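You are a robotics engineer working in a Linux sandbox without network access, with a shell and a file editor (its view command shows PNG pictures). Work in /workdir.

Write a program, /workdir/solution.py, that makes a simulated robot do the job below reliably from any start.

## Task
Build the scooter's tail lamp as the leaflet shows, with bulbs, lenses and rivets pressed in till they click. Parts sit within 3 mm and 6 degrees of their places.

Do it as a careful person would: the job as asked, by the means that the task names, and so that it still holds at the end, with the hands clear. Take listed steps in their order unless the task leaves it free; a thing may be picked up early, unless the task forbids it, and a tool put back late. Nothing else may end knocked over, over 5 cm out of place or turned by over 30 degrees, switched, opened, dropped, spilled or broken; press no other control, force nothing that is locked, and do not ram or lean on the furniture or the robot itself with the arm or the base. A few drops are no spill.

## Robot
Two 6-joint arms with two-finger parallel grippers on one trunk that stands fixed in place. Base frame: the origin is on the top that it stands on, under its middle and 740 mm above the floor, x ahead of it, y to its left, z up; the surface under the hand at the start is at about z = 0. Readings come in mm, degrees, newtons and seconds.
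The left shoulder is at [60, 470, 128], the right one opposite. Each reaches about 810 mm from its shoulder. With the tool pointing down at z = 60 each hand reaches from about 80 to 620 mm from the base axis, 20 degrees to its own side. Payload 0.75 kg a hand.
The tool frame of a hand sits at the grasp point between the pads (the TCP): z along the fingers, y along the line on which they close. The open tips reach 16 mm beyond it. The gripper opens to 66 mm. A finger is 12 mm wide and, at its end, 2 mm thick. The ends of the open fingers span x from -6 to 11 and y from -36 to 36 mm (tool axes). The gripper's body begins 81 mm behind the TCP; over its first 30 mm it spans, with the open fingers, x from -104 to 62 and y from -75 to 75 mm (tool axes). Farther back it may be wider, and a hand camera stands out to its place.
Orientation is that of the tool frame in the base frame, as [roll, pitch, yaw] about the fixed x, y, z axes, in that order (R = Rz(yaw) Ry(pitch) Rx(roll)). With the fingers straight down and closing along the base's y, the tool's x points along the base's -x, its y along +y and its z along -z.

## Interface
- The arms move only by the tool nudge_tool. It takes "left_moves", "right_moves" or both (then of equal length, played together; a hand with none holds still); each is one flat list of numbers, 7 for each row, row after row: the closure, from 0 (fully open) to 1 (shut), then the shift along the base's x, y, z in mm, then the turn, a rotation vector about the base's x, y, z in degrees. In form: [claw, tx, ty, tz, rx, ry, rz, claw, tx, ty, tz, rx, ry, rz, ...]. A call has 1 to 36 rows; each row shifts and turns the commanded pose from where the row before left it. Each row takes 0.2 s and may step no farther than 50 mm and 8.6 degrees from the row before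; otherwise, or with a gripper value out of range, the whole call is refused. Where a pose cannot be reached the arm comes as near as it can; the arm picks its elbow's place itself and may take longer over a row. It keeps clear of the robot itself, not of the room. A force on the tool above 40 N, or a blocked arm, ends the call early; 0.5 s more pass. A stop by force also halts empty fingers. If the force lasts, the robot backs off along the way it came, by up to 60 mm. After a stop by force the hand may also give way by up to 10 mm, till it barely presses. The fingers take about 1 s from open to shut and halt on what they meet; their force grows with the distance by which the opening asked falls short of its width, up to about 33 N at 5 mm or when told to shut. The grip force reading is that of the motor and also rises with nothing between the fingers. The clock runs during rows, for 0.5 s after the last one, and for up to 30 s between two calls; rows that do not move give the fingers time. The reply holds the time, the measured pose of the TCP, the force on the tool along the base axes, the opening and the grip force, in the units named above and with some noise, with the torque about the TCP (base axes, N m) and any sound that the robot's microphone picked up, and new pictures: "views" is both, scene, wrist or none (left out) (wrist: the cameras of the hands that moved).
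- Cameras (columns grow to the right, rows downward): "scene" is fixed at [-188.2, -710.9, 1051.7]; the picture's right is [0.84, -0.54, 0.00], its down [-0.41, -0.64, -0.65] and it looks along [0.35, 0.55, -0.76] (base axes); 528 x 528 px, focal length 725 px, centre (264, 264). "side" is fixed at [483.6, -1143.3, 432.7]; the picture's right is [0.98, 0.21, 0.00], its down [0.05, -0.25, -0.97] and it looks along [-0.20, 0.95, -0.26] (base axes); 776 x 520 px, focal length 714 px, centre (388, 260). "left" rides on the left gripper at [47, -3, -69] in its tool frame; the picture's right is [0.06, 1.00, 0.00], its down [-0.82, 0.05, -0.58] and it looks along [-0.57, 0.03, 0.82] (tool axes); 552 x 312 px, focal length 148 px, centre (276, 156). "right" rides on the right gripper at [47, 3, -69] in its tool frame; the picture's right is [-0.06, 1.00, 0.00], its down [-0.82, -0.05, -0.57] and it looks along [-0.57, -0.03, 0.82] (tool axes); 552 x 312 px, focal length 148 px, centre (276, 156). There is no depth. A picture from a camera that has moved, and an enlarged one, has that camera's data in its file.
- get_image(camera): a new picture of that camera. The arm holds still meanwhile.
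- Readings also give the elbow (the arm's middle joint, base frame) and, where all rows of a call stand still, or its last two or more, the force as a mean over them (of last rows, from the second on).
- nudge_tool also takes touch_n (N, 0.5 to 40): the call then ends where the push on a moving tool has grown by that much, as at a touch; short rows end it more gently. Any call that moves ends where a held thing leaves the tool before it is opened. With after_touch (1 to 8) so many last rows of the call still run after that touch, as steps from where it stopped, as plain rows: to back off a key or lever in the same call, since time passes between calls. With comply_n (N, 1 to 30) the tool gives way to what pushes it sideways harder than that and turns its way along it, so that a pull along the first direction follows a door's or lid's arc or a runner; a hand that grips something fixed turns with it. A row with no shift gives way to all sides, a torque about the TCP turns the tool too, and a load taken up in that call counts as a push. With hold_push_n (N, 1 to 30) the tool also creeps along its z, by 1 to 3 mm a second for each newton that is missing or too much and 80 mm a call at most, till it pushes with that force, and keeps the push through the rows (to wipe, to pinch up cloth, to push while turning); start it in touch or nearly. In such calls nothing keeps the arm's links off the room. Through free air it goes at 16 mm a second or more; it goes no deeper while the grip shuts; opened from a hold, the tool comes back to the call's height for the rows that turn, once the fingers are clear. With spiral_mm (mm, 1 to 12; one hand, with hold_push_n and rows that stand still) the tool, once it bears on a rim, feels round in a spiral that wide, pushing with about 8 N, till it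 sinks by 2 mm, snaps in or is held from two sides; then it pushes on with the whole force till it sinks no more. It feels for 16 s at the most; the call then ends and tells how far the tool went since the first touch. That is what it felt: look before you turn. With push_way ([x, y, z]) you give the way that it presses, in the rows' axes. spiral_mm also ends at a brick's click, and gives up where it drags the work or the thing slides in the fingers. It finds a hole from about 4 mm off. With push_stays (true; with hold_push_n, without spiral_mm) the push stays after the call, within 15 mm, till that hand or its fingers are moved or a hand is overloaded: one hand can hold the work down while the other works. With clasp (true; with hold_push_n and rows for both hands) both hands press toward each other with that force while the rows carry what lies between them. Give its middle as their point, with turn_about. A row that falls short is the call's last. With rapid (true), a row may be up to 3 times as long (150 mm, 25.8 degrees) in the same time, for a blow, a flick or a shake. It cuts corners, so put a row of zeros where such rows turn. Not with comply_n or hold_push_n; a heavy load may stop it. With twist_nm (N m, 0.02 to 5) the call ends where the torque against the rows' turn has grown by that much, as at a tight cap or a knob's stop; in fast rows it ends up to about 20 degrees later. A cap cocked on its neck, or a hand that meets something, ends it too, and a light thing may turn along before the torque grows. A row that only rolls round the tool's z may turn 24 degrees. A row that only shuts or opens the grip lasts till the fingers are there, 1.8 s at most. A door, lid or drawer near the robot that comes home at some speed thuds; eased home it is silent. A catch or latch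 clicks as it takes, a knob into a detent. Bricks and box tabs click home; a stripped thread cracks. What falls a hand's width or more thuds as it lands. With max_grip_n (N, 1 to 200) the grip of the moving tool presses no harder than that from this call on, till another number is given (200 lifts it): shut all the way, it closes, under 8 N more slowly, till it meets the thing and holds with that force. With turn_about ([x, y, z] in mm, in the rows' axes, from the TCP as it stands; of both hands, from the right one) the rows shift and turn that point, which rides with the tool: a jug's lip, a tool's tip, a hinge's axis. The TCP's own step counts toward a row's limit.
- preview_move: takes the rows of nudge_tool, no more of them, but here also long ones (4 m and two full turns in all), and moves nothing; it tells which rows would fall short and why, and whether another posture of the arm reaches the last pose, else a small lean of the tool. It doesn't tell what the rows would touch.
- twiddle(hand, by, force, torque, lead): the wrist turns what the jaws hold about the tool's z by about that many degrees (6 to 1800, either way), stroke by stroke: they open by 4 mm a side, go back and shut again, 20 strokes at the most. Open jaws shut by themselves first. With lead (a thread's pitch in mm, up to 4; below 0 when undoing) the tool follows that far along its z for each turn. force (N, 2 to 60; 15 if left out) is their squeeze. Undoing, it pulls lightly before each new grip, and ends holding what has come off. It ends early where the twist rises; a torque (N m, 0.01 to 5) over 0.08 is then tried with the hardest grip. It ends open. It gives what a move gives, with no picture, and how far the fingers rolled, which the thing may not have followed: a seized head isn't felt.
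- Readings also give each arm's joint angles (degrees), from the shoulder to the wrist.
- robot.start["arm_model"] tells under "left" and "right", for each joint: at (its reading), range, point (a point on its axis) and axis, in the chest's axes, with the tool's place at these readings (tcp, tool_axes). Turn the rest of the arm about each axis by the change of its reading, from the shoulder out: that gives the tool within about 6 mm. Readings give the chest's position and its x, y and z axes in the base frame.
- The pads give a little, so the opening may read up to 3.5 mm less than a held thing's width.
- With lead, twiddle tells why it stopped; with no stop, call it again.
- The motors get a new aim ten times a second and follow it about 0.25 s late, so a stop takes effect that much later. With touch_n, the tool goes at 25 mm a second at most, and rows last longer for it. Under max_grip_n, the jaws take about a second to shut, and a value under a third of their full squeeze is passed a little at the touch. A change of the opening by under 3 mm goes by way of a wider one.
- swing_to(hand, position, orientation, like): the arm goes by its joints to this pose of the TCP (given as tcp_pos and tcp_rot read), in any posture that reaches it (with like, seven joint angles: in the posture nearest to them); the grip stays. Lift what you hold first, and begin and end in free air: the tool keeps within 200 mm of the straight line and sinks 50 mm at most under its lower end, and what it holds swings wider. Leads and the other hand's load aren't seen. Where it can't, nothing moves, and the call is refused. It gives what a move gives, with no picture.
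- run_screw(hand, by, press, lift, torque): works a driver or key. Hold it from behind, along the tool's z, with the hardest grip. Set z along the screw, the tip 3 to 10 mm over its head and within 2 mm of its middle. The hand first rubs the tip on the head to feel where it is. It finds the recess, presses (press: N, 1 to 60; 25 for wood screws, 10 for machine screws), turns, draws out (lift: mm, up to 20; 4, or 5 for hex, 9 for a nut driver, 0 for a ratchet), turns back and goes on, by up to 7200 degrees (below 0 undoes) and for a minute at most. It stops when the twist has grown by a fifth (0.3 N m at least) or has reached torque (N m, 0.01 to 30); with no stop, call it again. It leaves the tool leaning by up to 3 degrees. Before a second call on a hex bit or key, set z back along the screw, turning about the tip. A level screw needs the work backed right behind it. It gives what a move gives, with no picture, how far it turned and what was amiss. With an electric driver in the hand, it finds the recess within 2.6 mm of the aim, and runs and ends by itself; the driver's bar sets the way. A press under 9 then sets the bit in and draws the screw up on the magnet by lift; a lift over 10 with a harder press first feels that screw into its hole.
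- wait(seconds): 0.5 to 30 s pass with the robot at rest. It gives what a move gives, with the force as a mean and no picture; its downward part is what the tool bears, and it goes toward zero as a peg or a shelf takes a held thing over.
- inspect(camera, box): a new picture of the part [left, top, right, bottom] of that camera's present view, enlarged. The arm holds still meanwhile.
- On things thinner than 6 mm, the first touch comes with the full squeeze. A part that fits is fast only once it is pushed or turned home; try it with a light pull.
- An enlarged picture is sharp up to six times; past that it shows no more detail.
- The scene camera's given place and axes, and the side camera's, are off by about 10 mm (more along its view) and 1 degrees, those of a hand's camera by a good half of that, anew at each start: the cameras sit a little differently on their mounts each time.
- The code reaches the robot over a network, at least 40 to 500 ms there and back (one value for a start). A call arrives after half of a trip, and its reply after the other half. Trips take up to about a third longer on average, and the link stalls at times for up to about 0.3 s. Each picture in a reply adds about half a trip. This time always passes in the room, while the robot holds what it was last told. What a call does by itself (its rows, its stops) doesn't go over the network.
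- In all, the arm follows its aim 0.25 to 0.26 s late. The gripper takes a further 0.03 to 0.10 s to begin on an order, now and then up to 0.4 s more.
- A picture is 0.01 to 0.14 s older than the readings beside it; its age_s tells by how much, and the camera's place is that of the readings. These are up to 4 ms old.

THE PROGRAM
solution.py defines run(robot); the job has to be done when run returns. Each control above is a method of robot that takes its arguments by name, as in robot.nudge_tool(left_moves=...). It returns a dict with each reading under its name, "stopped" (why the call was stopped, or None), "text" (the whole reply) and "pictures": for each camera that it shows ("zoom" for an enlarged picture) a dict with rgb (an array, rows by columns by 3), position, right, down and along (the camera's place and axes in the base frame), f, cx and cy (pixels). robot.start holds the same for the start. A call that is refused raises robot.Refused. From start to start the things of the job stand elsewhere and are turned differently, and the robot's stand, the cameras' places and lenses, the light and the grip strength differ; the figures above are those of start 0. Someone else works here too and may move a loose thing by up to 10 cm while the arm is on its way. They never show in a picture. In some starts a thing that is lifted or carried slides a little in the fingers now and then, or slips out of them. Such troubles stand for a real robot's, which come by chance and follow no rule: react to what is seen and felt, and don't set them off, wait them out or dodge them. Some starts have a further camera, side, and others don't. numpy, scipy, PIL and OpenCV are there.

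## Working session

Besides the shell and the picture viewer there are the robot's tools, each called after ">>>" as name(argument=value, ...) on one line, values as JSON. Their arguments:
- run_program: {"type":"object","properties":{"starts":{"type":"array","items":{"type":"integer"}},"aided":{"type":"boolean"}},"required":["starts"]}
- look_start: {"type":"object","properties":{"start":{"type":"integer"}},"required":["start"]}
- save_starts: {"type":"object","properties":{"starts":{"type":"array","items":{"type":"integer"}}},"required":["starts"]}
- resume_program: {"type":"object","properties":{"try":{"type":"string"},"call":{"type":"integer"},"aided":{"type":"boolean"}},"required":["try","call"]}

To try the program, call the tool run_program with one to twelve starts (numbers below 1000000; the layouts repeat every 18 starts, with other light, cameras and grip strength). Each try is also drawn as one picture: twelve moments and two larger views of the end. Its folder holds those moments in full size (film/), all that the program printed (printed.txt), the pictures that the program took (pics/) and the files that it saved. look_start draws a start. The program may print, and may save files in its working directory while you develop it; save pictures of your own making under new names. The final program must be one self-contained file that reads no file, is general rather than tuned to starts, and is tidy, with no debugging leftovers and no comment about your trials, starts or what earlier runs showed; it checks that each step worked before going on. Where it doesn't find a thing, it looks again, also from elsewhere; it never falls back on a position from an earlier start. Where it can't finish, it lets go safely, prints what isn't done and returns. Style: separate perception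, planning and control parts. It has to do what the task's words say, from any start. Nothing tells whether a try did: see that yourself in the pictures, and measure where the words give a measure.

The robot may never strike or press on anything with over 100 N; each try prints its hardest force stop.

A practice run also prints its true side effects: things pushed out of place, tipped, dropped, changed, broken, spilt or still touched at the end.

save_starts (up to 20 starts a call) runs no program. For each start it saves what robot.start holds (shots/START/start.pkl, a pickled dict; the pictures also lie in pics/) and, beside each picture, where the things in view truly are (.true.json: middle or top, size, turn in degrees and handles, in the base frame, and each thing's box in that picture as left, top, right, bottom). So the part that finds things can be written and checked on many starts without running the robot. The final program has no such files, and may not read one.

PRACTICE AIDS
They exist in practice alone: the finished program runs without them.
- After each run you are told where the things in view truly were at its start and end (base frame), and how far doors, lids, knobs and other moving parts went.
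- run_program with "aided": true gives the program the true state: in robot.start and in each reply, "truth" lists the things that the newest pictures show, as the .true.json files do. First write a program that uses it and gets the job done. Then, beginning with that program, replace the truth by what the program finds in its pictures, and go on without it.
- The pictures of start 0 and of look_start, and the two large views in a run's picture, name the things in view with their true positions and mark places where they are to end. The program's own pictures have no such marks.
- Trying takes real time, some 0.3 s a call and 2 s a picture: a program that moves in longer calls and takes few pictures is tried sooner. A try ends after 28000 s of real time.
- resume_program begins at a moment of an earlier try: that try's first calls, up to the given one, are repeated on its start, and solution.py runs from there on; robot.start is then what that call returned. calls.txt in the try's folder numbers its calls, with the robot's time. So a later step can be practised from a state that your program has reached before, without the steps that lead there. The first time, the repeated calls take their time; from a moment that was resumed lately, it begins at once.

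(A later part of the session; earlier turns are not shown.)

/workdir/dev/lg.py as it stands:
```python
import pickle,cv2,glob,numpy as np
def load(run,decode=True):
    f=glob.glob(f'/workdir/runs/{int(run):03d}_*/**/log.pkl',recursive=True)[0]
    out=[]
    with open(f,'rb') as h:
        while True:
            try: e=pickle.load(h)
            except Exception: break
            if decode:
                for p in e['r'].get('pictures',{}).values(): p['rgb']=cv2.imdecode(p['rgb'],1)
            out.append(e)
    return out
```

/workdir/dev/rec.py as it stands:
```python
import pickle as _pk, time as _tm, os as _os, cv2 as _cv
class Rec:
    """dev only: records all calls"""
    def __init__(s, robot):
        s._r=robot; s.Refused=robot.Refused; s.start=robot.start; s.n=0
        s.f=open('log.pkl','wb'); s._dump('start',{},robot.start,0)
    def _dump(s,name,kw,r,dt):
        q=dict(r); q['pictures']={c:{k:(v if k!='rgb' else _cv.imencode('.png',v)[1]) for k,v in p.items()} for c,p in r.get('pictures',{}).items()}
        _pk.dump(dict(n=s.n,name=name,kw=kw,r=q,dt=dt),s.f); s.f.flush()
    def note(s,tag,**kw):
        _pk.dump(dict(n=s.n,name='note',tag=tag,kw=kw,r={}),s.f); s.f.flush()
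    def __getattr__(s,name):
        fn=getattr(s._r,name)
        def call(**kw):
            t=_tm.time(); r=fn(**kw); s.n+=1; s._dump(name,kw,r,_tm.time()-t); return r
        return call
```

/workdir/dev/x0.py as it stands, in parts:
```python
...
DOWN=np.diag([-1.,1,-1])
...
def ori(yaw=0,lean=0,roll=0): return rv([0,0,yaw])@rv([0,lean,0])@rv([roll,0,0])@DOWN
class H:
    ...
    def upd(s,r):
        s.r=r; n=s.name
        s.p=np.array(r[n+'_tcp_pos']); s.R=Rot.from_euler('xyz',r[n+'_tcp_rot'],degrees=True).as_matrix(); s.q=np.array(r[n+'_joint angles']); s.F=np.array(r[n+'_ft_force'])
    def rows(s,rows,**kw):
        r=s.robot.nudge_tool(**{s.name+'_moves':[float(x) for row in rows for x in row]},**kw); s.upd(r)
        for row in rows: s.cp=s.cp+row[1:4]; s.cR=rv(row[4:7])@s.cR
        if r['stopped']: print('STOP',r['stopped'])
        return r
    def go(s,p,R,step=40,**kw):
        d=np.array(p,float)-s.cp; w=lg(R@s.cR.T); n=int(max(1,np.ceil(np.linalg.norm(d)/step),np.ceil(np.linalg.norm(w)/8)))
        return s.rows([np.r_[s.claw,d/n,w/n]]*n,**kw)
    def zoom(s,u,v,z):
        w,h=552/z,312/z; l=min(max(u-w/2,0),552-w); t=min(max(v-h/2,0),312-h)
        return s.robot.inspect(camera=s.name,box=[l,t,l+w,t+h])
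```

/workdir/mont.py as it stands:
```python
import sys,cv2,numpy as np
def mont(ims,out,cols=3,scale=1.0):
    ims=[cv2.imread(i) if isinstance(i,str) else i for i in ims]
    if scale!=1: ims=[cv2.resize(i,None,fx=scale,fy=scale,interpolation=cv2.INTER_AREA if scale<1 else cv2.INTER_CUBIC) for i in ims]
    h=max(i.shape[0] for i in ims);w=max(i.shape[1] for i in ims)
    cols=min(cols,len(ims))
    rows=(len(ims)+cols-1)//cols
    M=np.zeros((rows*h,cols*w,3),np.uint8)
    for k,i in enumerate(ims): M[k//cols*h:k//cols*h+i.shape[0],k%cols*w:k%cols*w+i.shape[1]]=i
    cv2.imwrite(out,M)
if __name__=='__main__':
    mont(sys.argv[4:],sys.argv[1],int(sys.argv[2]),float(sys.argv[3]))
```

View /workdir/v/a.png

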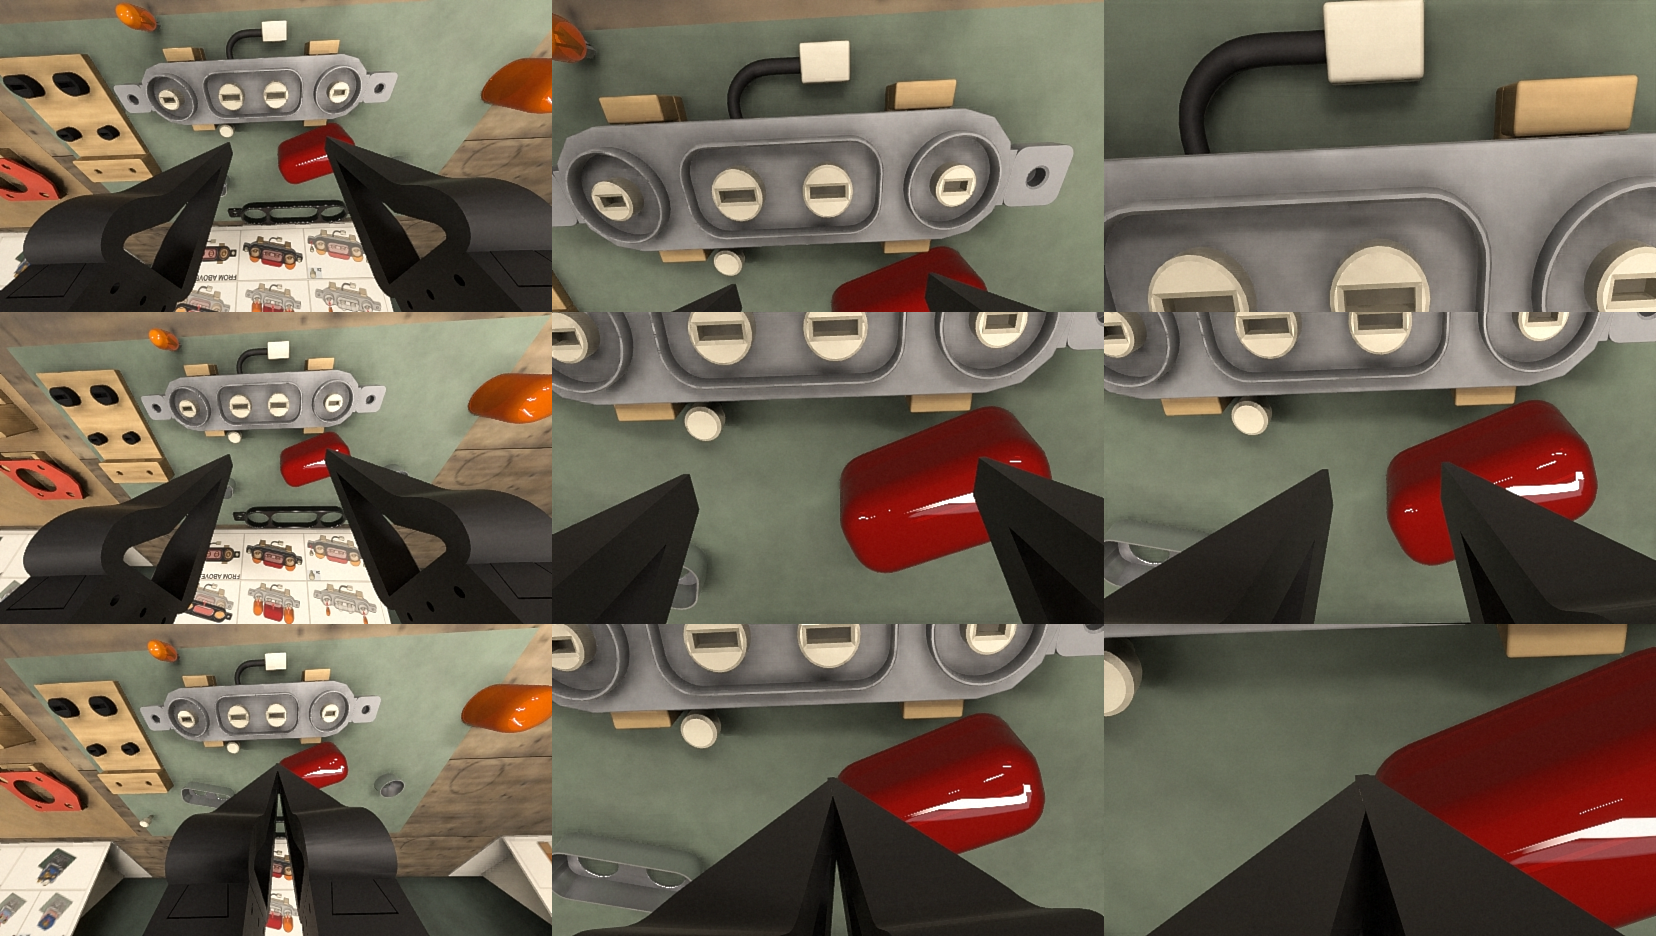

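```bash
cd /workdir; cat > dev/kin.py <<'E'
import numpy as np
from scipy.spatial.transform import Rotation as Rot
def rv(v): return Rot.from_rotvec(v,degrees=True).as_matrix()
def lg(R): return Rot.from_matrix(R).as_rotvec(degrees=True)
class Kin:
    def __init__(s,start,side):
        m=start['arm_model'][side]; c=np.array([0,0,128.])
        s.idx=[0,1,3,4,5,6]
        s.q0=np.array(m['at'])[s.idx]; s.pt=np.array(m['point'])[s.idx]+c; s.ax=np.array(m['axis'])[s.idx]; s.ax/=np.linalg.norm(s.ax,axis=1)[:,None]
        s.p0=np.array(m['tcp'])+c; u,_,v=np.linalg.svd(np.array(m['tool_axes']).T); s.R0=u@v
    def fk(s,q,jac=False):
        R=np.eye(3); t=np.zeros(3); A=[];P=[]
        for a,p,d in zip(s.ax,s.pt,q-s.q0):
            A.append(R@a);P.append(R@p+t)
            Q=rv(a*d); t=t+R@(p-Q@p); R=R@Q
        p=R@s.p0+t; R=R@s.R0
        if jac:
            A=np.array(A);P=np.array(P)
            return p,R,np.vstack([np.cross(A,p-P).T*np.pi/180,A.T]),A,P
        return p,R
    def ik(s,p,R,q):
        q=np.array(q,float)
        for i in range(20):
            a,B,J,_,_=s.fk(q,True); e=np.r_[p-a,lg(R@B.T)]
            if abs(e).max()<1e-4: break
            q+=np.linalg.solve(J,e)
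        return q
def pose(r,side): return np.array(r[side+'_tcp_pos']),Rot.from_euler('xyz',r[side+'_tcp_rot'],degrees=True).as_matrix()
def joints(r,side): return np.array(r[side+'_joint angles'])[[0,1,3,4,5,6]]
E
cat > dev/plot.py <<'E'
import numpy as np,cv2
COL=[(255,0,0),(0,0,255),(0,150,0),(200,0,200),(0,160,200),(0,0,0)]
def plot(panels,out,w=1400,h=150,cols=1,line=True):
    ims=[]
    for name,series in panels:
        im=np.full((h,w,3),255,np.uint8)
        series=[(np.arange(len(s)),np.array(s)) if not isinstance(s,tuple) else (np.array(s[0]),np.array(s[1])) for s in series]
        X=np.concatenate([s[0] for s in series]);Y=np.concatenate([s[1] for s in series])
        lo,hi=np.nanmin(Y),np.nanmax(Y)+1e-9; x0,x1=X.min(),X.max()+1e-9
        if lo<0<hi: y=int(h-8-(0-lo)/(hi-lo)*(h-16)); cv2.line(im,(0,y),(w,y),(200,200,200))
        for (x,y),c in zip(series,COL*5):
            ok=np.isfinite(y)
            P=np.c_[10+(x[ok]-x0)/(x1-x0)*(w-20),h-8-(y[ok]-lo)/(hi-lo)*(h-16)].astype(np.int32)
            if line: cv2.polylines(im,[P],False,c,1,cv2.LINE_AA)
            for p in P: cv2.circle(im,tuple(int(v) for v in p),2,c,-1)
        cv2.putText(im,f'{name} y[{lo:.2f},{hi:.2f}] x[{x0:.1f},{x1:.1f}]',(5,14),0,0.45,(0,0,0),1,cv2.LINE_AA); im[-1]=0; im[:,-1]=0
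        ims.append(im)
    while len(ims)%cols: ims.append(ims[0]*0)
    cv2.imwrite(out,np.vstack([np.hstack(ims[i:i+cols]) for i in range(0,len(ims),cols)]))
E
cat > dev/pre.py <<'E'
import sys; sys.path[:0]=['/workdir/dev','/workdir']
import numpy as np,cv2,pickle,json,time
from lg import load
from kin import *
from plot import plot
from mont import mont
np.set_printoptions(precision=2,suppress=True,linewidth=200)
E
cat > /tmp/a.py <<'E'
from pre import *
L=load(3,False); K=Kin(L[0]['r'],'right')
Q=[];C=[];LQ=[];T=[];F=[]
for e in L:
    if e['name']=='nudge_tool': last=e['r']
    if e['name']=='note':
        q=joints(last,'right'); q=K.ik(*pose(last,'right'),q); Q.append(q); C.append(K.ik(e['kw']['cp'],np.diag([-1.,1,-1]),q)); LQ.append(last['left_tcp_pos']);T.append(last['time_s'])
        J=K.fk(q,True)[2]; F.append(J[:3].T@np.array(last['right_ft_force'])*180/np.pi/1000+J[3:].T@np.array(last['right_wrist_torque']))
Q=np.array(Q);C=np.array(C);LQ=np.array(LQ);F=np.array(F)
P=[]
for i in range(6): P+=[(f'q{i}',[Q[:,i],C[:,i]]),(f'tau{i}',[F[:,i]])]
plot(P+[('left',list((LQ-LQ[0]).T))],'v/a.png',w=750,cols=2,h=130)
E
export PYTHONPATH=/workdir/dev; python3 /tmp/a.py
```

```text
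Traceback (most recent call last):
  File "/tmp/a.py", line 1, in <module>
    from pre import *
  File "/workdir/dev/pre.py", line 2, in <module>
    import numpy as np,cv2,pickle,json,time
ModuleNotFoundError: No module named 'cv2'
```

View /workdir/v/a.png

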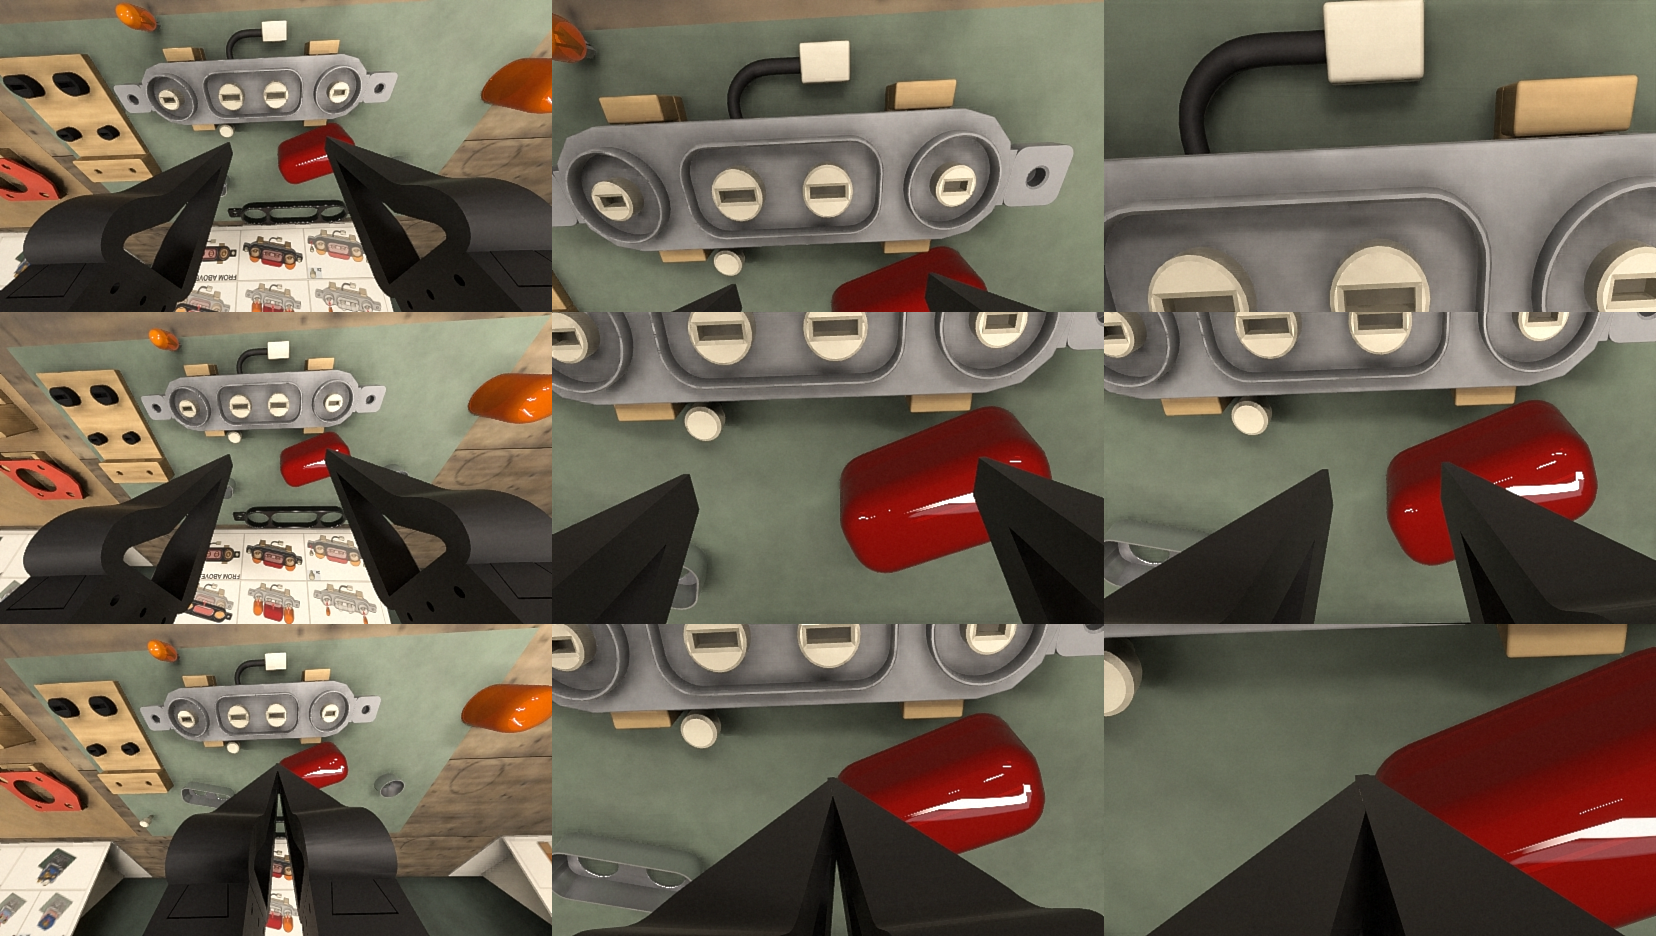

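```bash
cd /workdir; cat > py <<'E'
#!/bin/bash
cd /workdir; OMP_NUM_THREADS=1 OPENBLAS_NUM_THREADS=1 PYTHONPATH=$PYTHONPATH:/workdir/dev exec python3 "$@"
E
chmod +x py; ./py /tmp/a.py
```

```text
(no output)
```

View /workdir/v/a.png

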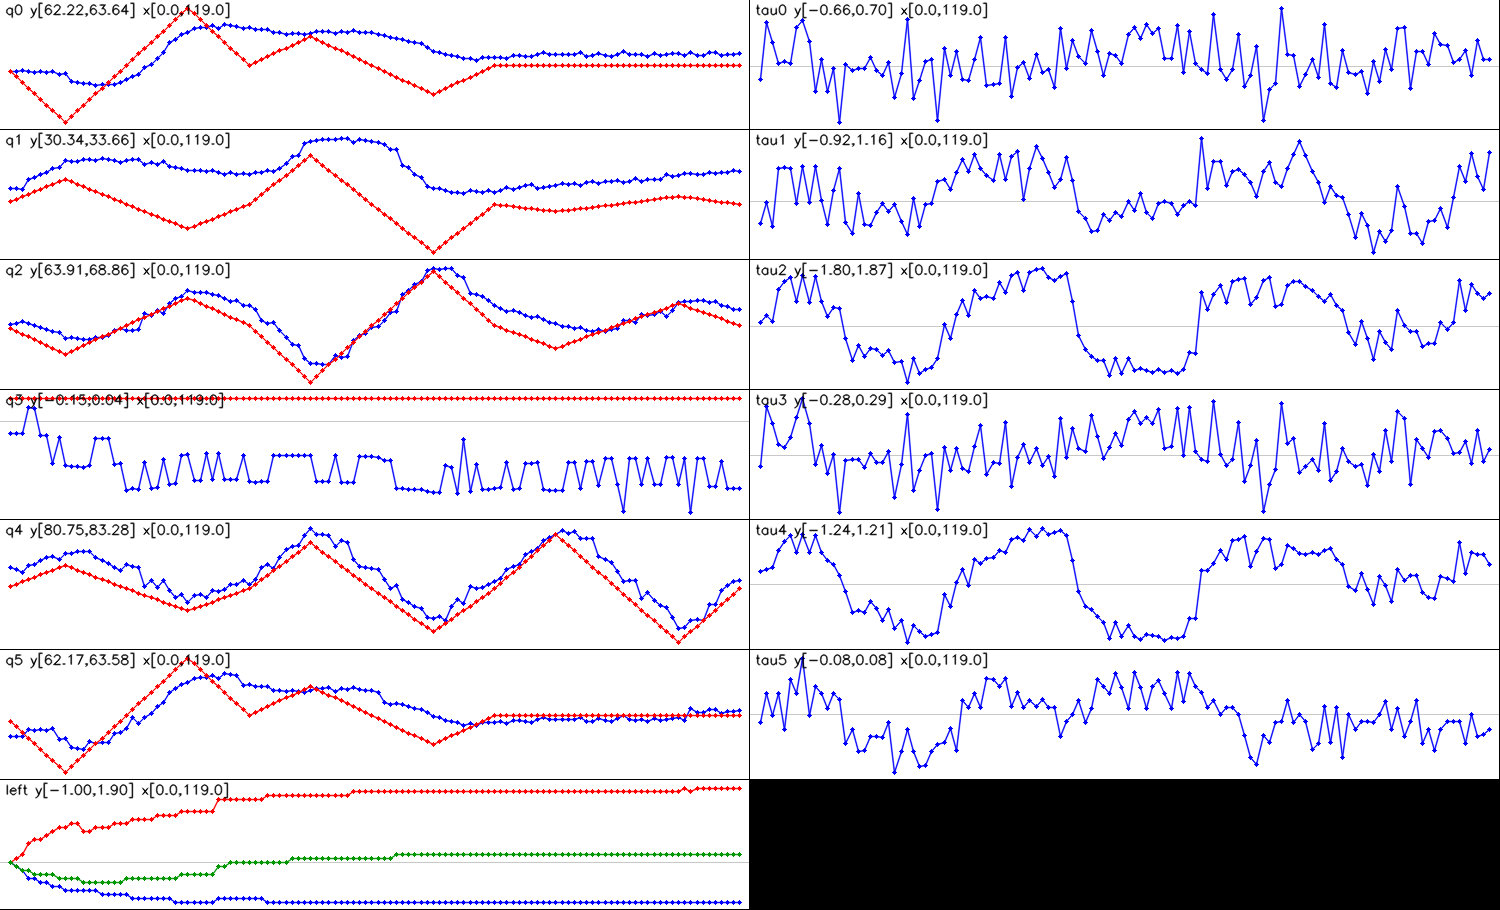

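```bash
cd /workdir; cat > dev/e2.py <<'E'
def proj(pic,X):
    d=np.array(X,float)-pic['position']; z=d@pic['along']; return np.c_[d@pic['right']/z*pic['f']+pic['cx'],d@pic['down']/z*pic['f']+pic['cy']]
def run(robot):
    robot=Rec(robot); L=H(robot,'left'); R=H(robot,'right')
    rng=np.random.default_rng(1)
    for h,sg in((L,1),(R,-1)):
        r=robot.swing_to(hand=h.name,position=[300,sg*400,250],orientation=[180,0,180]); h.upd(r); h.cp=np.array([300.,sg*400,250]); h.cR=DOWN.copy(); print(r['text'])
        robot.note('pose',side=h.name,cp=h.cp.copy(),cR=h.cR.copy())
    for h,sg in((L,1),(R,-1)):
        k=0
        while k<44:
            near=k<20
            p=np.array([rng.uniform(220,320),rng.uniform(-90,90),rng.uniform(110,170)]) if near else np.array([rng.uniform(130,440),sg*rng.uniform(-30,330),rng.uniform(110,220)])
            yaw=rng.uniform(-60,60)-sg*20 if near else rng.uniform(-90,90)-sg*30
            if k%5==4: yaw=-sg*rng.uniform(90,130)
            Q=ori(yaw,rng.uniform(-15,30),rng.uniform(-12,12))
            w=p-200*Q[:,2]
            if not 260<np.linalg.norm(w-[60,sg*470,128])<585 or np.hypot(*p[:2])<190 or w[0]>470: continue
            k+=1
            # last leg slow
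            d=rng.normal(size=3); d*=25/np.linalg.norm(d); d[2]=abs(d[2])
            if np.linalg.norm(lg(Q@h.cR.T))>100: h.go(h.cp+[0,0,10],ori(-sg*30))
            h.go(p+d,rv(rng.normal(size=3)*2)@Q); robot.note('pose',side=h.name,cp=h.cp.copy(),cR=h.cR.copy())
            r=h.go(p,Q,step=5,views='wrist'); robot.note('pose',side=h.name,cp=h.cp.copy(),cR=h.cR.copy())
            if near:
                uv=proj(r['pictures'][h.name],[[250,-90,35],[250,90,35]]); c=uv.mean(0); e=abs(uv[0]-uv[1])+60
                h.zoom(c[0],c[1],max(1.5,min(552/e[0],312/e[1])))
        h.go(h.cp+[0,0,50],ori(-sg*30)); h.go([300,sg*400,250],ori())
E
cat dev/rec.py dev/x0.py dev/e2.py > solution.py
```

```text
(no output)
```

>>> run_program(starts=[1,14,3])

```text
start 1: the program ran to its end; ended at 517 s after 238 calls; force stops 0; side effects: none; picture: runs/004_start1/film.png
truly, at the start (base frame, mm): long reflector middle [397.0, -145.0, 10.0], turned -105.0 degrees; round reflector middle [131.0, -33.0, 10.0], turned 60.0 degrees; round reflector middle [385.0, 161.0, 10.0], turned -62.0 degrees; black lamp surround middle [493.0, 6.0, 7.0], turned 90.0 degrees; clear stop bulb middle [181.0, 38.0, 21.0], turned -15.0 degrees; clear stop bulb middle [120.0, -148.0, 21.0], turned -143.0 degrees; orange indicator bulb middle [156.0, -300.0, 19.0], turned 131.0 degrees; orange indicator bulb middle [205.0, -128.0, 19.0], turned -138.0 degrees; red lens middle [343.0, 26.0, 24.0], turned -68.0 degrees; orange lens middle [270.0, 240.0, 24.0], turned -57.0 degrees; orange lens middle [136.0, 160.0, 24.0], turned -66.0 degrees; push rivet middle [305.0, -80.0, 12.0], turned 46.0 degrees; push rivet middle [456.0, -287.0, 12.0], turned -27.0 degrees;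 large lapped valve middle [274.0, -405.0, 40.0], turned -90.0 degrees; bulb board middle [304.0, -255.0, 10.0], turned -90.0 degrees; small lapped valve middle [274.0, -465.0, 40.0], turned -90.0 degrees
truly, at the end (base frame, mm): long reflector middle [397.0, -145.0, 10.0], turned -105.0 degrees; round reflector middle [131.0, -33.0, 10.0], turned 60.0 degrees; round reflector middle [385.0, 161.0, 10.0], turned -62.0 degrees; black lamp surround middle [493.0, 6.0, 7.0], turned 90.0 degrees; clear stop bulb middle [181.0, 38.0, 21.0], turned -15.0 degrees; clear stop bulb middle [120.0, -148.0, 21.0], turned -143.0 degrees; orange indicator bulb middle [156.0, -300.0, 19.0], turned 131.0 degrees; orange indicator bulb middle [205.0, -128.0, 19.0], turned -138.0 degrees; red lens middle [343.0, 26.0, 24.0], turned -68.0 degrees; orange lens middle [270.0, 240.0, 24.0], turned -57.0 degrees; orange lens middle [136.0, 160.0, 24.0], turned -66.0 degrees; push rivet middle [305.0, -80.0, 12.0], turned 46.0 degrees; push rivet middle [456.0, -287.0, 12.0], turned -27.0 degrees; large lapped valve middle [274.0, -405.0, 40.0], turned -90.0 degrees; small lapped valve middle [274.0, -465.0, 40.0], turned -90.0 degrees; piston box middle [275.0, 460.0, 25.0], turned -86.0 degrees
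time_s: 2.3
left_tcp_pos: [300.6, 399.0, 246.1]
left_tcp_rot: [179.7, -0.9, -179.9]
left_ft_force: [2.1, -1.9, 1.3]
left_wrist_torque: [0.08, 0.05, 0.03]
left_width: 66.0
left_gripper_force: 0.1
left_joint angles: [16.5, -19.7, 0.0, 106.8, 0.0, 93.9, 16.5]
left_elbow: [16.9, 483.0, 430.9]
right_tcp_pos: [359.9, -307.5, 283.4]
right_tcp_rot: [-179.5, -1.0, -179.9]
right_ft_force: [-1.6, 0.2, -0.1]
right_wrist_torque: [0.01, -0.04, -0.02]
right_width: 66.0
right_gripper_force: 0.2
right_joint angles: [28.4, -1.9, 0.0, 81.7, 0.0, 101.4, 28.3]
right_elbow: [104.2, -446.0, 429.9]
chest position: [0.1, 0.1, 128.0]
chest axes: [[1.0, 0.0, 0.0], [0.0, 1.0, 0.0], [0.0, 0.0, 1.0]]
time_s: 4.1
left_tcp_pos: [300.2, 399.1, 245.8]
left_tcp_rot: [179.7, -1.0, -179.9]
left_ft_force: [2.3, -1.1, 0.9]
left_wrist_torque: [0.01, 0.03, 0.06]
left_width: 66.0
left_gripper_force: 0.0
left_joint angles: [16.5, -19.8, 0.0, 107.0, 0.0, 93.9, 16.5]
left_elbow: [16.0, 482.9, 430.0]
right_tcp_pos: [301.3, -398.2, 246.5]
right_tcp_rot: [-179.7, -1.1, -179.8]
right_ft_force: [2.5, 1.1, 0.6]
right_wrist_torque: [-0.03, 0.03, -0.05]
right_width: 66.0
right_gripper_force: 0.0
right_joint angles: [16.6, -19.5, 0.0, 106.5, 0.0, 94.2, 16.4]
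right_elbow: [18.0, -482.0, 431.0]
chest position: [0.1, 0.1, 128.0]
chest axes: [[1.0, 0.0, 0.0], [0.0, 1.0, 0.0], [0.0, 0.0, 1.0]]

start 14: the program ran to its end; ended at 500 s after 238 calls; force stops 0; side effects: none; picture: runs/004_start14/film.png
truly, at the start (base frame, mm): long reflector middle [346.0, -22.0, 10.0], turned -90.0 degrees; round reflector middle [416.0, 250.0, 10.0], turned 66.0 degrees; round reflector middle [177.0, -33.0, 10.0], turned -80.0 degrees; black lamp surround middle [494.0, 27.0, 7.0], turned -94.0 degrees; clear stop bulb middle [368.0, 102.0, 21.0], turned 112.0 degrees; clear stop bulb middle [411.0, -272.0, 21.0], turned -179.0 degrees; orange indicator bulb middle [389.0, -128.0, 19.0], turned -101.0 degrees; orange indicator bulb middle [147.0, -120.0, 19.0], turned 83.0 degrees; red lens middle [330.0, 207.0, 24.0], turned 115.0 degrees; orange lens middle [213.0, 112.0, 24.0], turned -114.0 degrees; orange lens middle [243.0, 296.0, 24.0], turned -8.0 degrees; push rivet middle [172.0, -334.0, 12.0], turned -135.0 degrees; push rivet middle [432.0, -145.0, 12.0], turned -63.0 degrees; bulb board middle [304.0, -255.0, 10.0], turned -90.0 degrees; large lapped valve middle [274.0, -405.0, 40.0], turned -90.0 degrees; red rubber seal middle [380.0, -433.0, 14.0], turned -90.0 degrees
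truly, at the end (base frame, mm): long reflector middle [346.0, -22.0, 10.0], turned -90.0 degrees; round reflector middle [416.0, 250.0, 10.0], turned 66.0 degrees; round reflector middle [177.0, -33.0, 10.0], turned -80.0 degrees; black lamp surround middle [494.0, 27.0, 7.0], turned -94.0 degrees; clear stop bulb middle [368.0, 102.0, 21.0], turned 112.0 degrees; clear stop bulb middle [411.0, -272.0, 21.0], turned -179.0 degrees; orange indicator bulb middle [389.0, -128.0, 19.0], turned -101.0 degrees; orange indicator bulb middle [147.0, -120.0, 19.0], turned 83.0 degrees; red lens middle [330.0, 207.0, 24.0], turned 115.0 degrees; orange lens middle [213.0, 112.0, 24.0], turned -114.0 degrees; orange lens middle [243.0, 296.0, 24.0], turned -8.0 degrees; push rivet middle [172.0, -334.0, 12.0], turned -135.0 degrees; push rivet middle [432.0, -145.0, 12.0], turned -63.0 degrees; large lapped valve middle [274.0, -405.0, 40.0], turned -90.0 degrees; small lapped valve middle [274.0, -465.0, 40.0], turned -90.0 degrees; piston box middle [275.0, 460.0, 25.0], turned -86.0 degrees
time_s: 2.2
left_tcp_pos: [300.8, 398.3, 246.6]
left_tcp_rot: [179.7, -1.0, 180.0]
left_ft_force: [2.4, -1.3, 1.8]
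left_wrist_torque: [-0.01, 0.04, 0.04]
left_width: 65.9
left_gripper_force: 0.1
left_joint angles: [16.6, -19.6, 0.0, 106.6, 0.0, 94.1, 16.5]
left_elbow: [16.8, 483.0, 430.9]
right_tcp_pos: [357.4, -215.2, 225.2]
right_tcp_rot: [-179.2, -0.9, -179.8]
right_ft_force: [-0.4, 0.6, -1.0]
right_wrist_torque: [-0.02, 0.03, 0.03]
right_width: 65.9
right_gripper_force: 0.0
right_joint angles: [40.6, 7.0, 0.0, 81.7, 0.0, 92.4, 40.3]
right_elbow: [133.1, -407.9, 418.0]
chest position: [0.0, -0.0, 128.0]
chest axes: [[1.0, 0.0, 0.0], [0.0, 1.0, 0.0], [0.0, 0.0, 1.0]]
time_s: 3.9
left_tcp_pos: [300.5, 398.5, 246.1]
left_tcp_rot: [179.7, -1.0, 180.0]
left_ft_force: [2.8, -1.5, 1.3]
left_wrist_torque: [0.0, 0.06, 0.01]
left_width: 65.9
left_gripper_force: 0.0
left_joint angles: [16.5, -19.7, 0.0, 106.8, 0.0, 94.0, 16.5]
left_elbow: [16.8, 483.0, 430.9]
right_tcp_pos: [301.5, -398.1, 246.5]
right_tcp_rot: [-179.9, -0.7, -179.8]
right_ft_force: [1.6, 1.5, 1.4]
right_wrist_torque: [0.03, -0.09, -0.05]
right_width: 65.9
right_gripper_force: 0.1
right_joint angles: [16.5, -19.7, 0.0, 106.7, 0.1, 93.7, 16.3]
right_elbow: [17.0, -483.1, 431.0]
chest position: [0.0, -0.0, 128.0]
chest axes: [[1.0, -0.0001, 0.0], [0.0001, 1.0, 0.0], [0.0, 0.0, 1.0]]

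start 3: the program ran to its end; ended at 441 s after 238 calls; force stops 0; side effects: none; picture: runs/004_start3/film.png
truly, at the start (base frame, mm): long reflector middle [137.0, 37.0, 10.0], turned 3.0 degrees; round reflector middle [82.0, 102.0, 10.0], turned 162.0 degrees; round reflector middle [329.0, -100.0, 10.0], turned 33.0 degrees; black lamp surround middle [465.0, -40.0, 7.0], turned -90.0 degrees; clear stop bulb middle [423.0, -273.0, 21.0], turned -53.0 degrees; clear stop bulb middle [119.0, -57.0, 21.0], turned 83.0 degrees; orange indicator bulb middle [290.0, -346.0, 19.0], turned -34.0 degrees; orange indicator bulb middle [115.0, -123.0, 19.0], turned 24.0 degrees; red lens middle [357.0, 165.0, 24.0], turned 159.0 degrees; orange lens middle [143.0, 200.0, 24.0], turned -163.0 degrees; orange lens middle [360.0, 18.0, 24.0], turned -10.0 degrees; push rivet middle [389.0, -178.0, 12.0], turned 139.0 degrees; push rivet middle [366.0, -48.0, 12.0], turned 28.0 degrees; bulb board middle [303.0, -255.0, 10.0], turned -90.0 degrees; large lapped valve middle [274.0, -405.0, 40.0], turned -90.0 degrees; hollow dowel middle [225.0, -405.0, 18.0], turned -90.0 degrees
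truly, at the end (base frame, mm): long reflector middle [137.0, 37.0, 10.0], turned 3.0 degrees; round reflector middle [82.0, 102.0, 10.0], turned 162.0 degrees; round reflector middle [329.0, -100.0, 10.0], turned 33.0 degrees; black lamp surround middle [465.0, -40.0, 7.0], turned -90.0 degrees; clear stop bulb middle [423.0, -273.0, 21.0], turned -53.0 degrees; clear stop bulb middle [119.0, -57.0, 21.0], turned 83.0 degrees; orange indicator bulb middle [290.0, -346.0, 19.0], turned -34.0 degrees; orange indicator bulb middle [115.0, -123.0, 19.0], turned 24.0 degrees; red lens middle [357.0, 165.0, 24.0], turned 159.0 degrees; orange lens middle [143.0, 200.0, 24.0], turned -163.0 degrees; orange lens middle [360.0, 18.0, 24.0], turned -10.0 degrees; push rivet middle [389.0, -178.0, 12.0], turned 139.0 degrees; push rivet middle [366.0, -48.0, 12.0], turned 28.0 degrees; large lapped valve middle [274.0, -405.0, 40.0], turned -90.0 degrees; small lapped valve middle [274.0, -465.0, 40.0], turned -90.0 degrees; piston box middle [275.0, 460.0, 25.0], turned -86.0 degrees
time_s: 1.7
left_tcp_pos: [300.5, 398.5, 245.6]
left_tcp_rot: [179.7, -1.0, 180.0]
left_ft_force: [1.6, -1.5, 0.8]
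left_wrist_torque: [-0.02, 0.07, 0.05]
left_width: 66.1
left_gripper_force: 0.0
left_joint angles: [16.5, -19.7, 0.0, 106.8, 0.0, 93.9, 16.5]
left_elbow: [17.0, 483.1, 431.0]
right_tcp_pos: [312.9, -161.4, 224.6]
right_tcp_rot: [-178.9, -1.0, -179.6]
right_ft_force: [-1.8, -2.4, -1.3]
right_wrist_torque: [0.03, -0.05, 0.02]
right_width: 66.1
right_gripper_force: 0.1
right_joint angles: [50.6, 8.7, 0.0, 79.6, 0.1, 93.2, 50.2]
right_elbow: [126.0, -388.9, 415.9]
chest position: [0.0, 0.2, 128.0]
chest axes: [[1.0, 0.0001, 0.0], [-0.0001, 1.0, 0.0], [0.0, 0.0, 1.0]]
time_s: 3.3
left_tcp_pos: [300.0, 398.6, 245.2]
left_tcp_rot: [179.7, -1.1, 180.0]
left_ft_force: [1.8, -2.1, 0.9]
left_wrist_torque: [-0.03, 0.04, 0.03]
left_width: 66.1
left_gripper_force: 0.0
left_joint angles: [16.5, -19.8, 0.0, 107.0, 0.0, 93.9, 16.5]
left_elbow: [17.0, 483.1, 431.0]
right_tcp_pos: [302.0, -398.3, 246.4]
right_tcp_rot: [-179.8, -0.7, -179.9]
right_ft_force: [2.4, 0.8, 1.0]
right_wrist_torque: [-0.01, -0.02, -0.05]
right_width: 66.1
right_gripper_force: 0.0
right_joint angles: [16.5, -19.6, 0.0, 106.7, 0.0, 93.7, 16.4]
right_elbow: [17.1, -483.1, 431.1]
chest position: [0.0, 0.2, 128.0]
chest axes: [[1.0, -0.0001, 0.0], [0.0001, 1.0, 0.0], [0.0, 0.0, 1.0]]
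```

```bash
cd /workdir; ls runs; grep STOP runs/*/printed.txt; df -h . | tail -1; du -sh runs
```

```text
002_start1
003_start1
004_start1
004_start14
004_start3
/dev/vda        252G  1.7G   80G   3% /
272M	runs
```

```bash
cd /workdir; cat > dev/lg.py <<'E'
import pickle,cv2,glob,numpy as np
def rundir(run,start=None):
    return sorted(glob.glob(f'/workdir/runs/{int(run):03d}_'+(f'start{start}' if start is not None else '*')))[0]
def load(run,start=None,decode=True):
    out=[]
    with open(rundir(run,start)+'/log.pkl','rb') as h:
        while True:
            try: e=pickle.load(h)
            except Exception: break
            if decode:
                for p in e['r'].get('pictures',{}).values(): p['rgb']=cv2.imdecode(p['rgb'],1)
            out.append(e)
    return out
E
cat > /tmp/a.py <<'E'
from pre import *
D={}
for st in (1,14,3):
  L=load(4,st,False)
  for side in('left','right'):
    K=Kin(L[0]['r'],side); rows=[];prev=None
    for e in L:
        if e['name'] in('nudge_tool','swing_to'): last=e['r']; kw=e['kw']
        if e['name']=='note' and e['kw']['side']==side and side+'_moves' in kw:
            q=K.ik(*pose(last,side),joints(last,side)); c=K.ik(e['kw']['cp'],e['kw']['cR'],q)
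            if 'views' in kw and prev is not None:
                p,R,J,A,P=K.fk(q,True)
                # gravity torque proxies
                coms=[(P[1]+P[2])/2,(P[2]+P[4])/2,P[4]+80*R[:,2]]; ms=[0.8,0.75,0.8]
                tau=np.zeros(6)
                for j in range(6):
                    for k,(cm,m) in enumerate(zip(coms,ms)):
                        if j<=[1,2,5][k]: tau[j]+=A[j]@np.cross(cm-P[j],[0,0,-9.81*m])/1000
                rows.append(np.r_[q-c,c-prev,tau,q])
            prev=c
    D[st,side]=np.array(rows)
P=[]
for j in range(6):
    P.append((f'e{j} vs dq',[(v[:,6+j],v[:,j]) for v in D.values()]))
    P.append((f'e{j} vs tau',[(v[:,12+j] if j not in (0,5) else v[:,18+j],v[:,j]) for v in D.values()]))
plot(P,'v/a.png',w=750,cols=2,h=170,line=False)
E
./py /tmp/a.py
```

```text
(no output)
```

View /workdir/v/a.png

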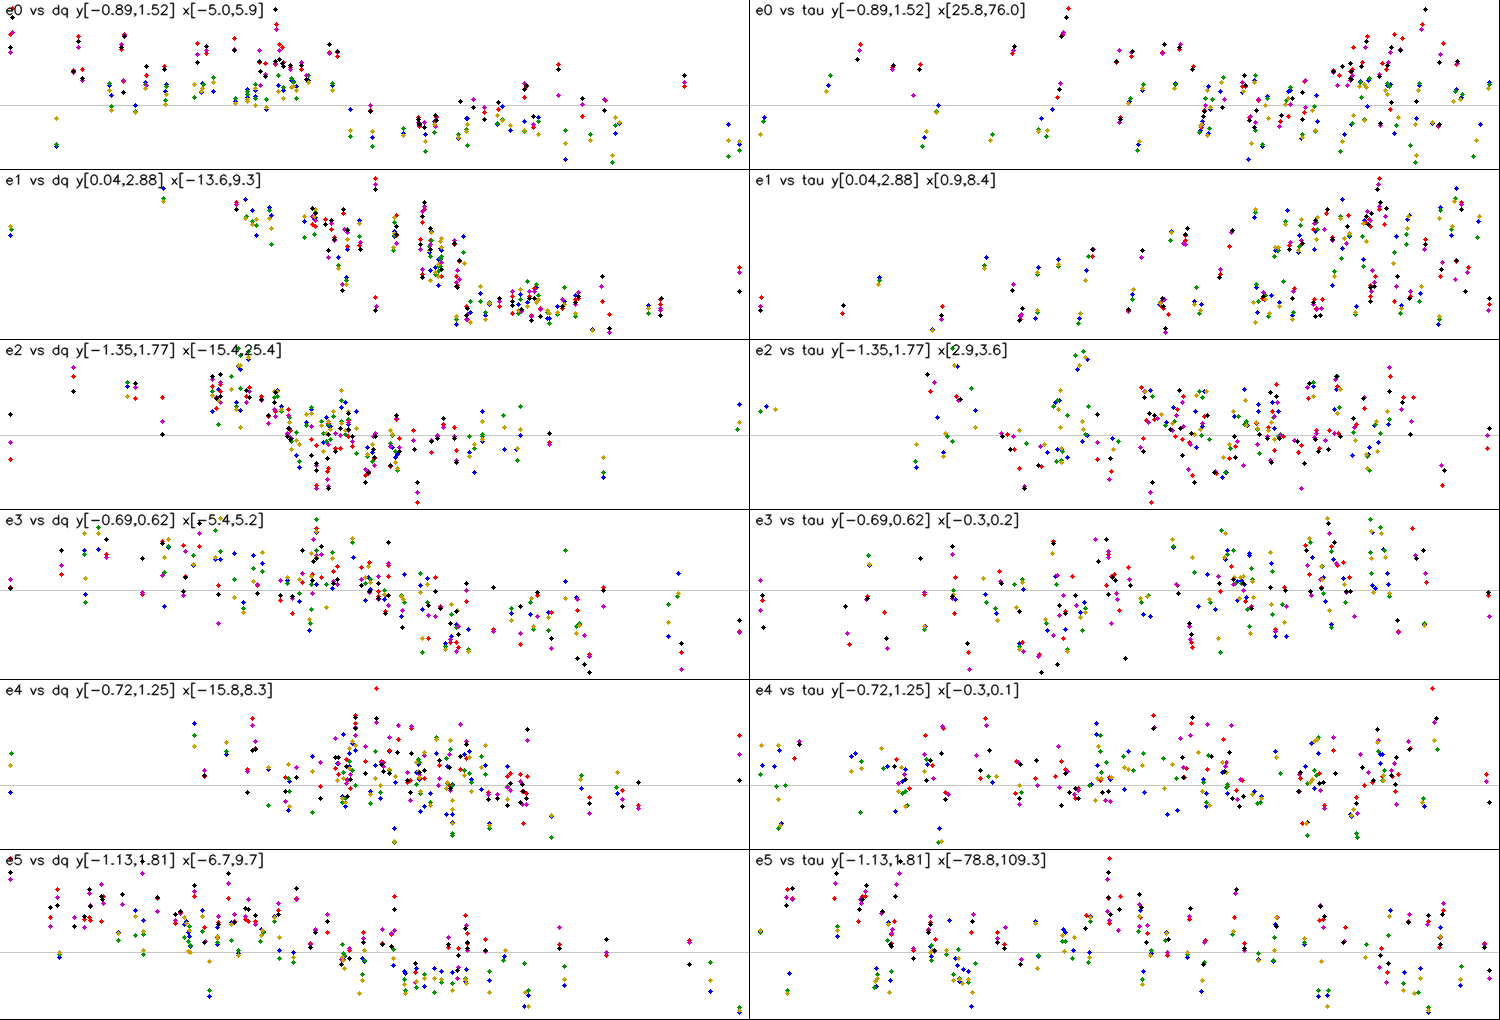

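```bash
cd /workdir; cat >> /tmp/a.py <<'E'
A=np.vstack(list(D.values())); res=np.zeros((len(A),6))
for j in range(6):
    s=np.clip(A[:,6+j]/1.0,-1,1); t=A[:,12+j]
    X=np.c_[np.ones(len(A)),s,t,s*abs(t)] if j==1 else np.c_[np.ones(len(A)),s]
    c=np.linalg.lstsq(X,A[:,j],rcond=None)[0]; res[:,j]=A[:,j]-X@c; print(j,c,res[:,j].std())
P=[];i=0;C={}
for (st,side),v in D.items():
    K=Kin(L[0]['r'],side); C[st,side]=np.array([K.fk(x[18:],True)[2]@r for x,r in zip(v,res[i:i+len(v)])]); i+=len(v)
for j in range(6):
    for side in('left','right'): P.append((f'{side} cart{j}',[C[st,side][:,j] for st in(1,14,3)]))
plot(P,'v/a.png',w=750,cols=2,h=130)
for e in L[10:22]: print(e['name'],[l for l in e['r'].get('text','').split('\n') if not l.startswith(('left_','right_','chest'))], len(e['kw'].get('left_moves',[]))//7)
E
./py /tmp/a.py
```

```text
0 [ 0.13 -0.36] 0.35498121457105825
1 [ 0.38 -0.2   0.14 -0.07] 0.2859370797076007
2 [ 0.35 -0.49] 0.4099940316076297
3 [-0.03 -0.22] 0.19746901943302303
4 [ 0.06 -0.13] 0.31815406340375335
5 [ 0.21 -0.41] 0.4349560124608068
nudge_tool ['time_s: 10.7', "left joints allow a turn about the tool's z of: [220.0, -120.0]"] 8
note [''] 0
nudge_tool ['time_s: 12.5', "left joints allow a turn about the tool's z of: [210.0, -130.0]"] 5
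note [''] 0
inspect ['2.64 times; it has an f, cx and cy of its own'] 0
nudge_tool ['time_s: 14.4', "left joints allow a turn about the tool's z of: [190.0, -150.0]"] 3
note [''] 0
nudge_tool ['time_s: 16.2', "left joints allow a turn about the tool's z of: [190.0, -150.0]"] 5
note [''] 0
inspect ['1.50 times; it has an f, cx and cy of its own'] 0
nudge_tool ['time_s: 18.5', "left joints allow a turn about the tool's z of: [170.0, -170.0]"] 5
note [''] 0
```

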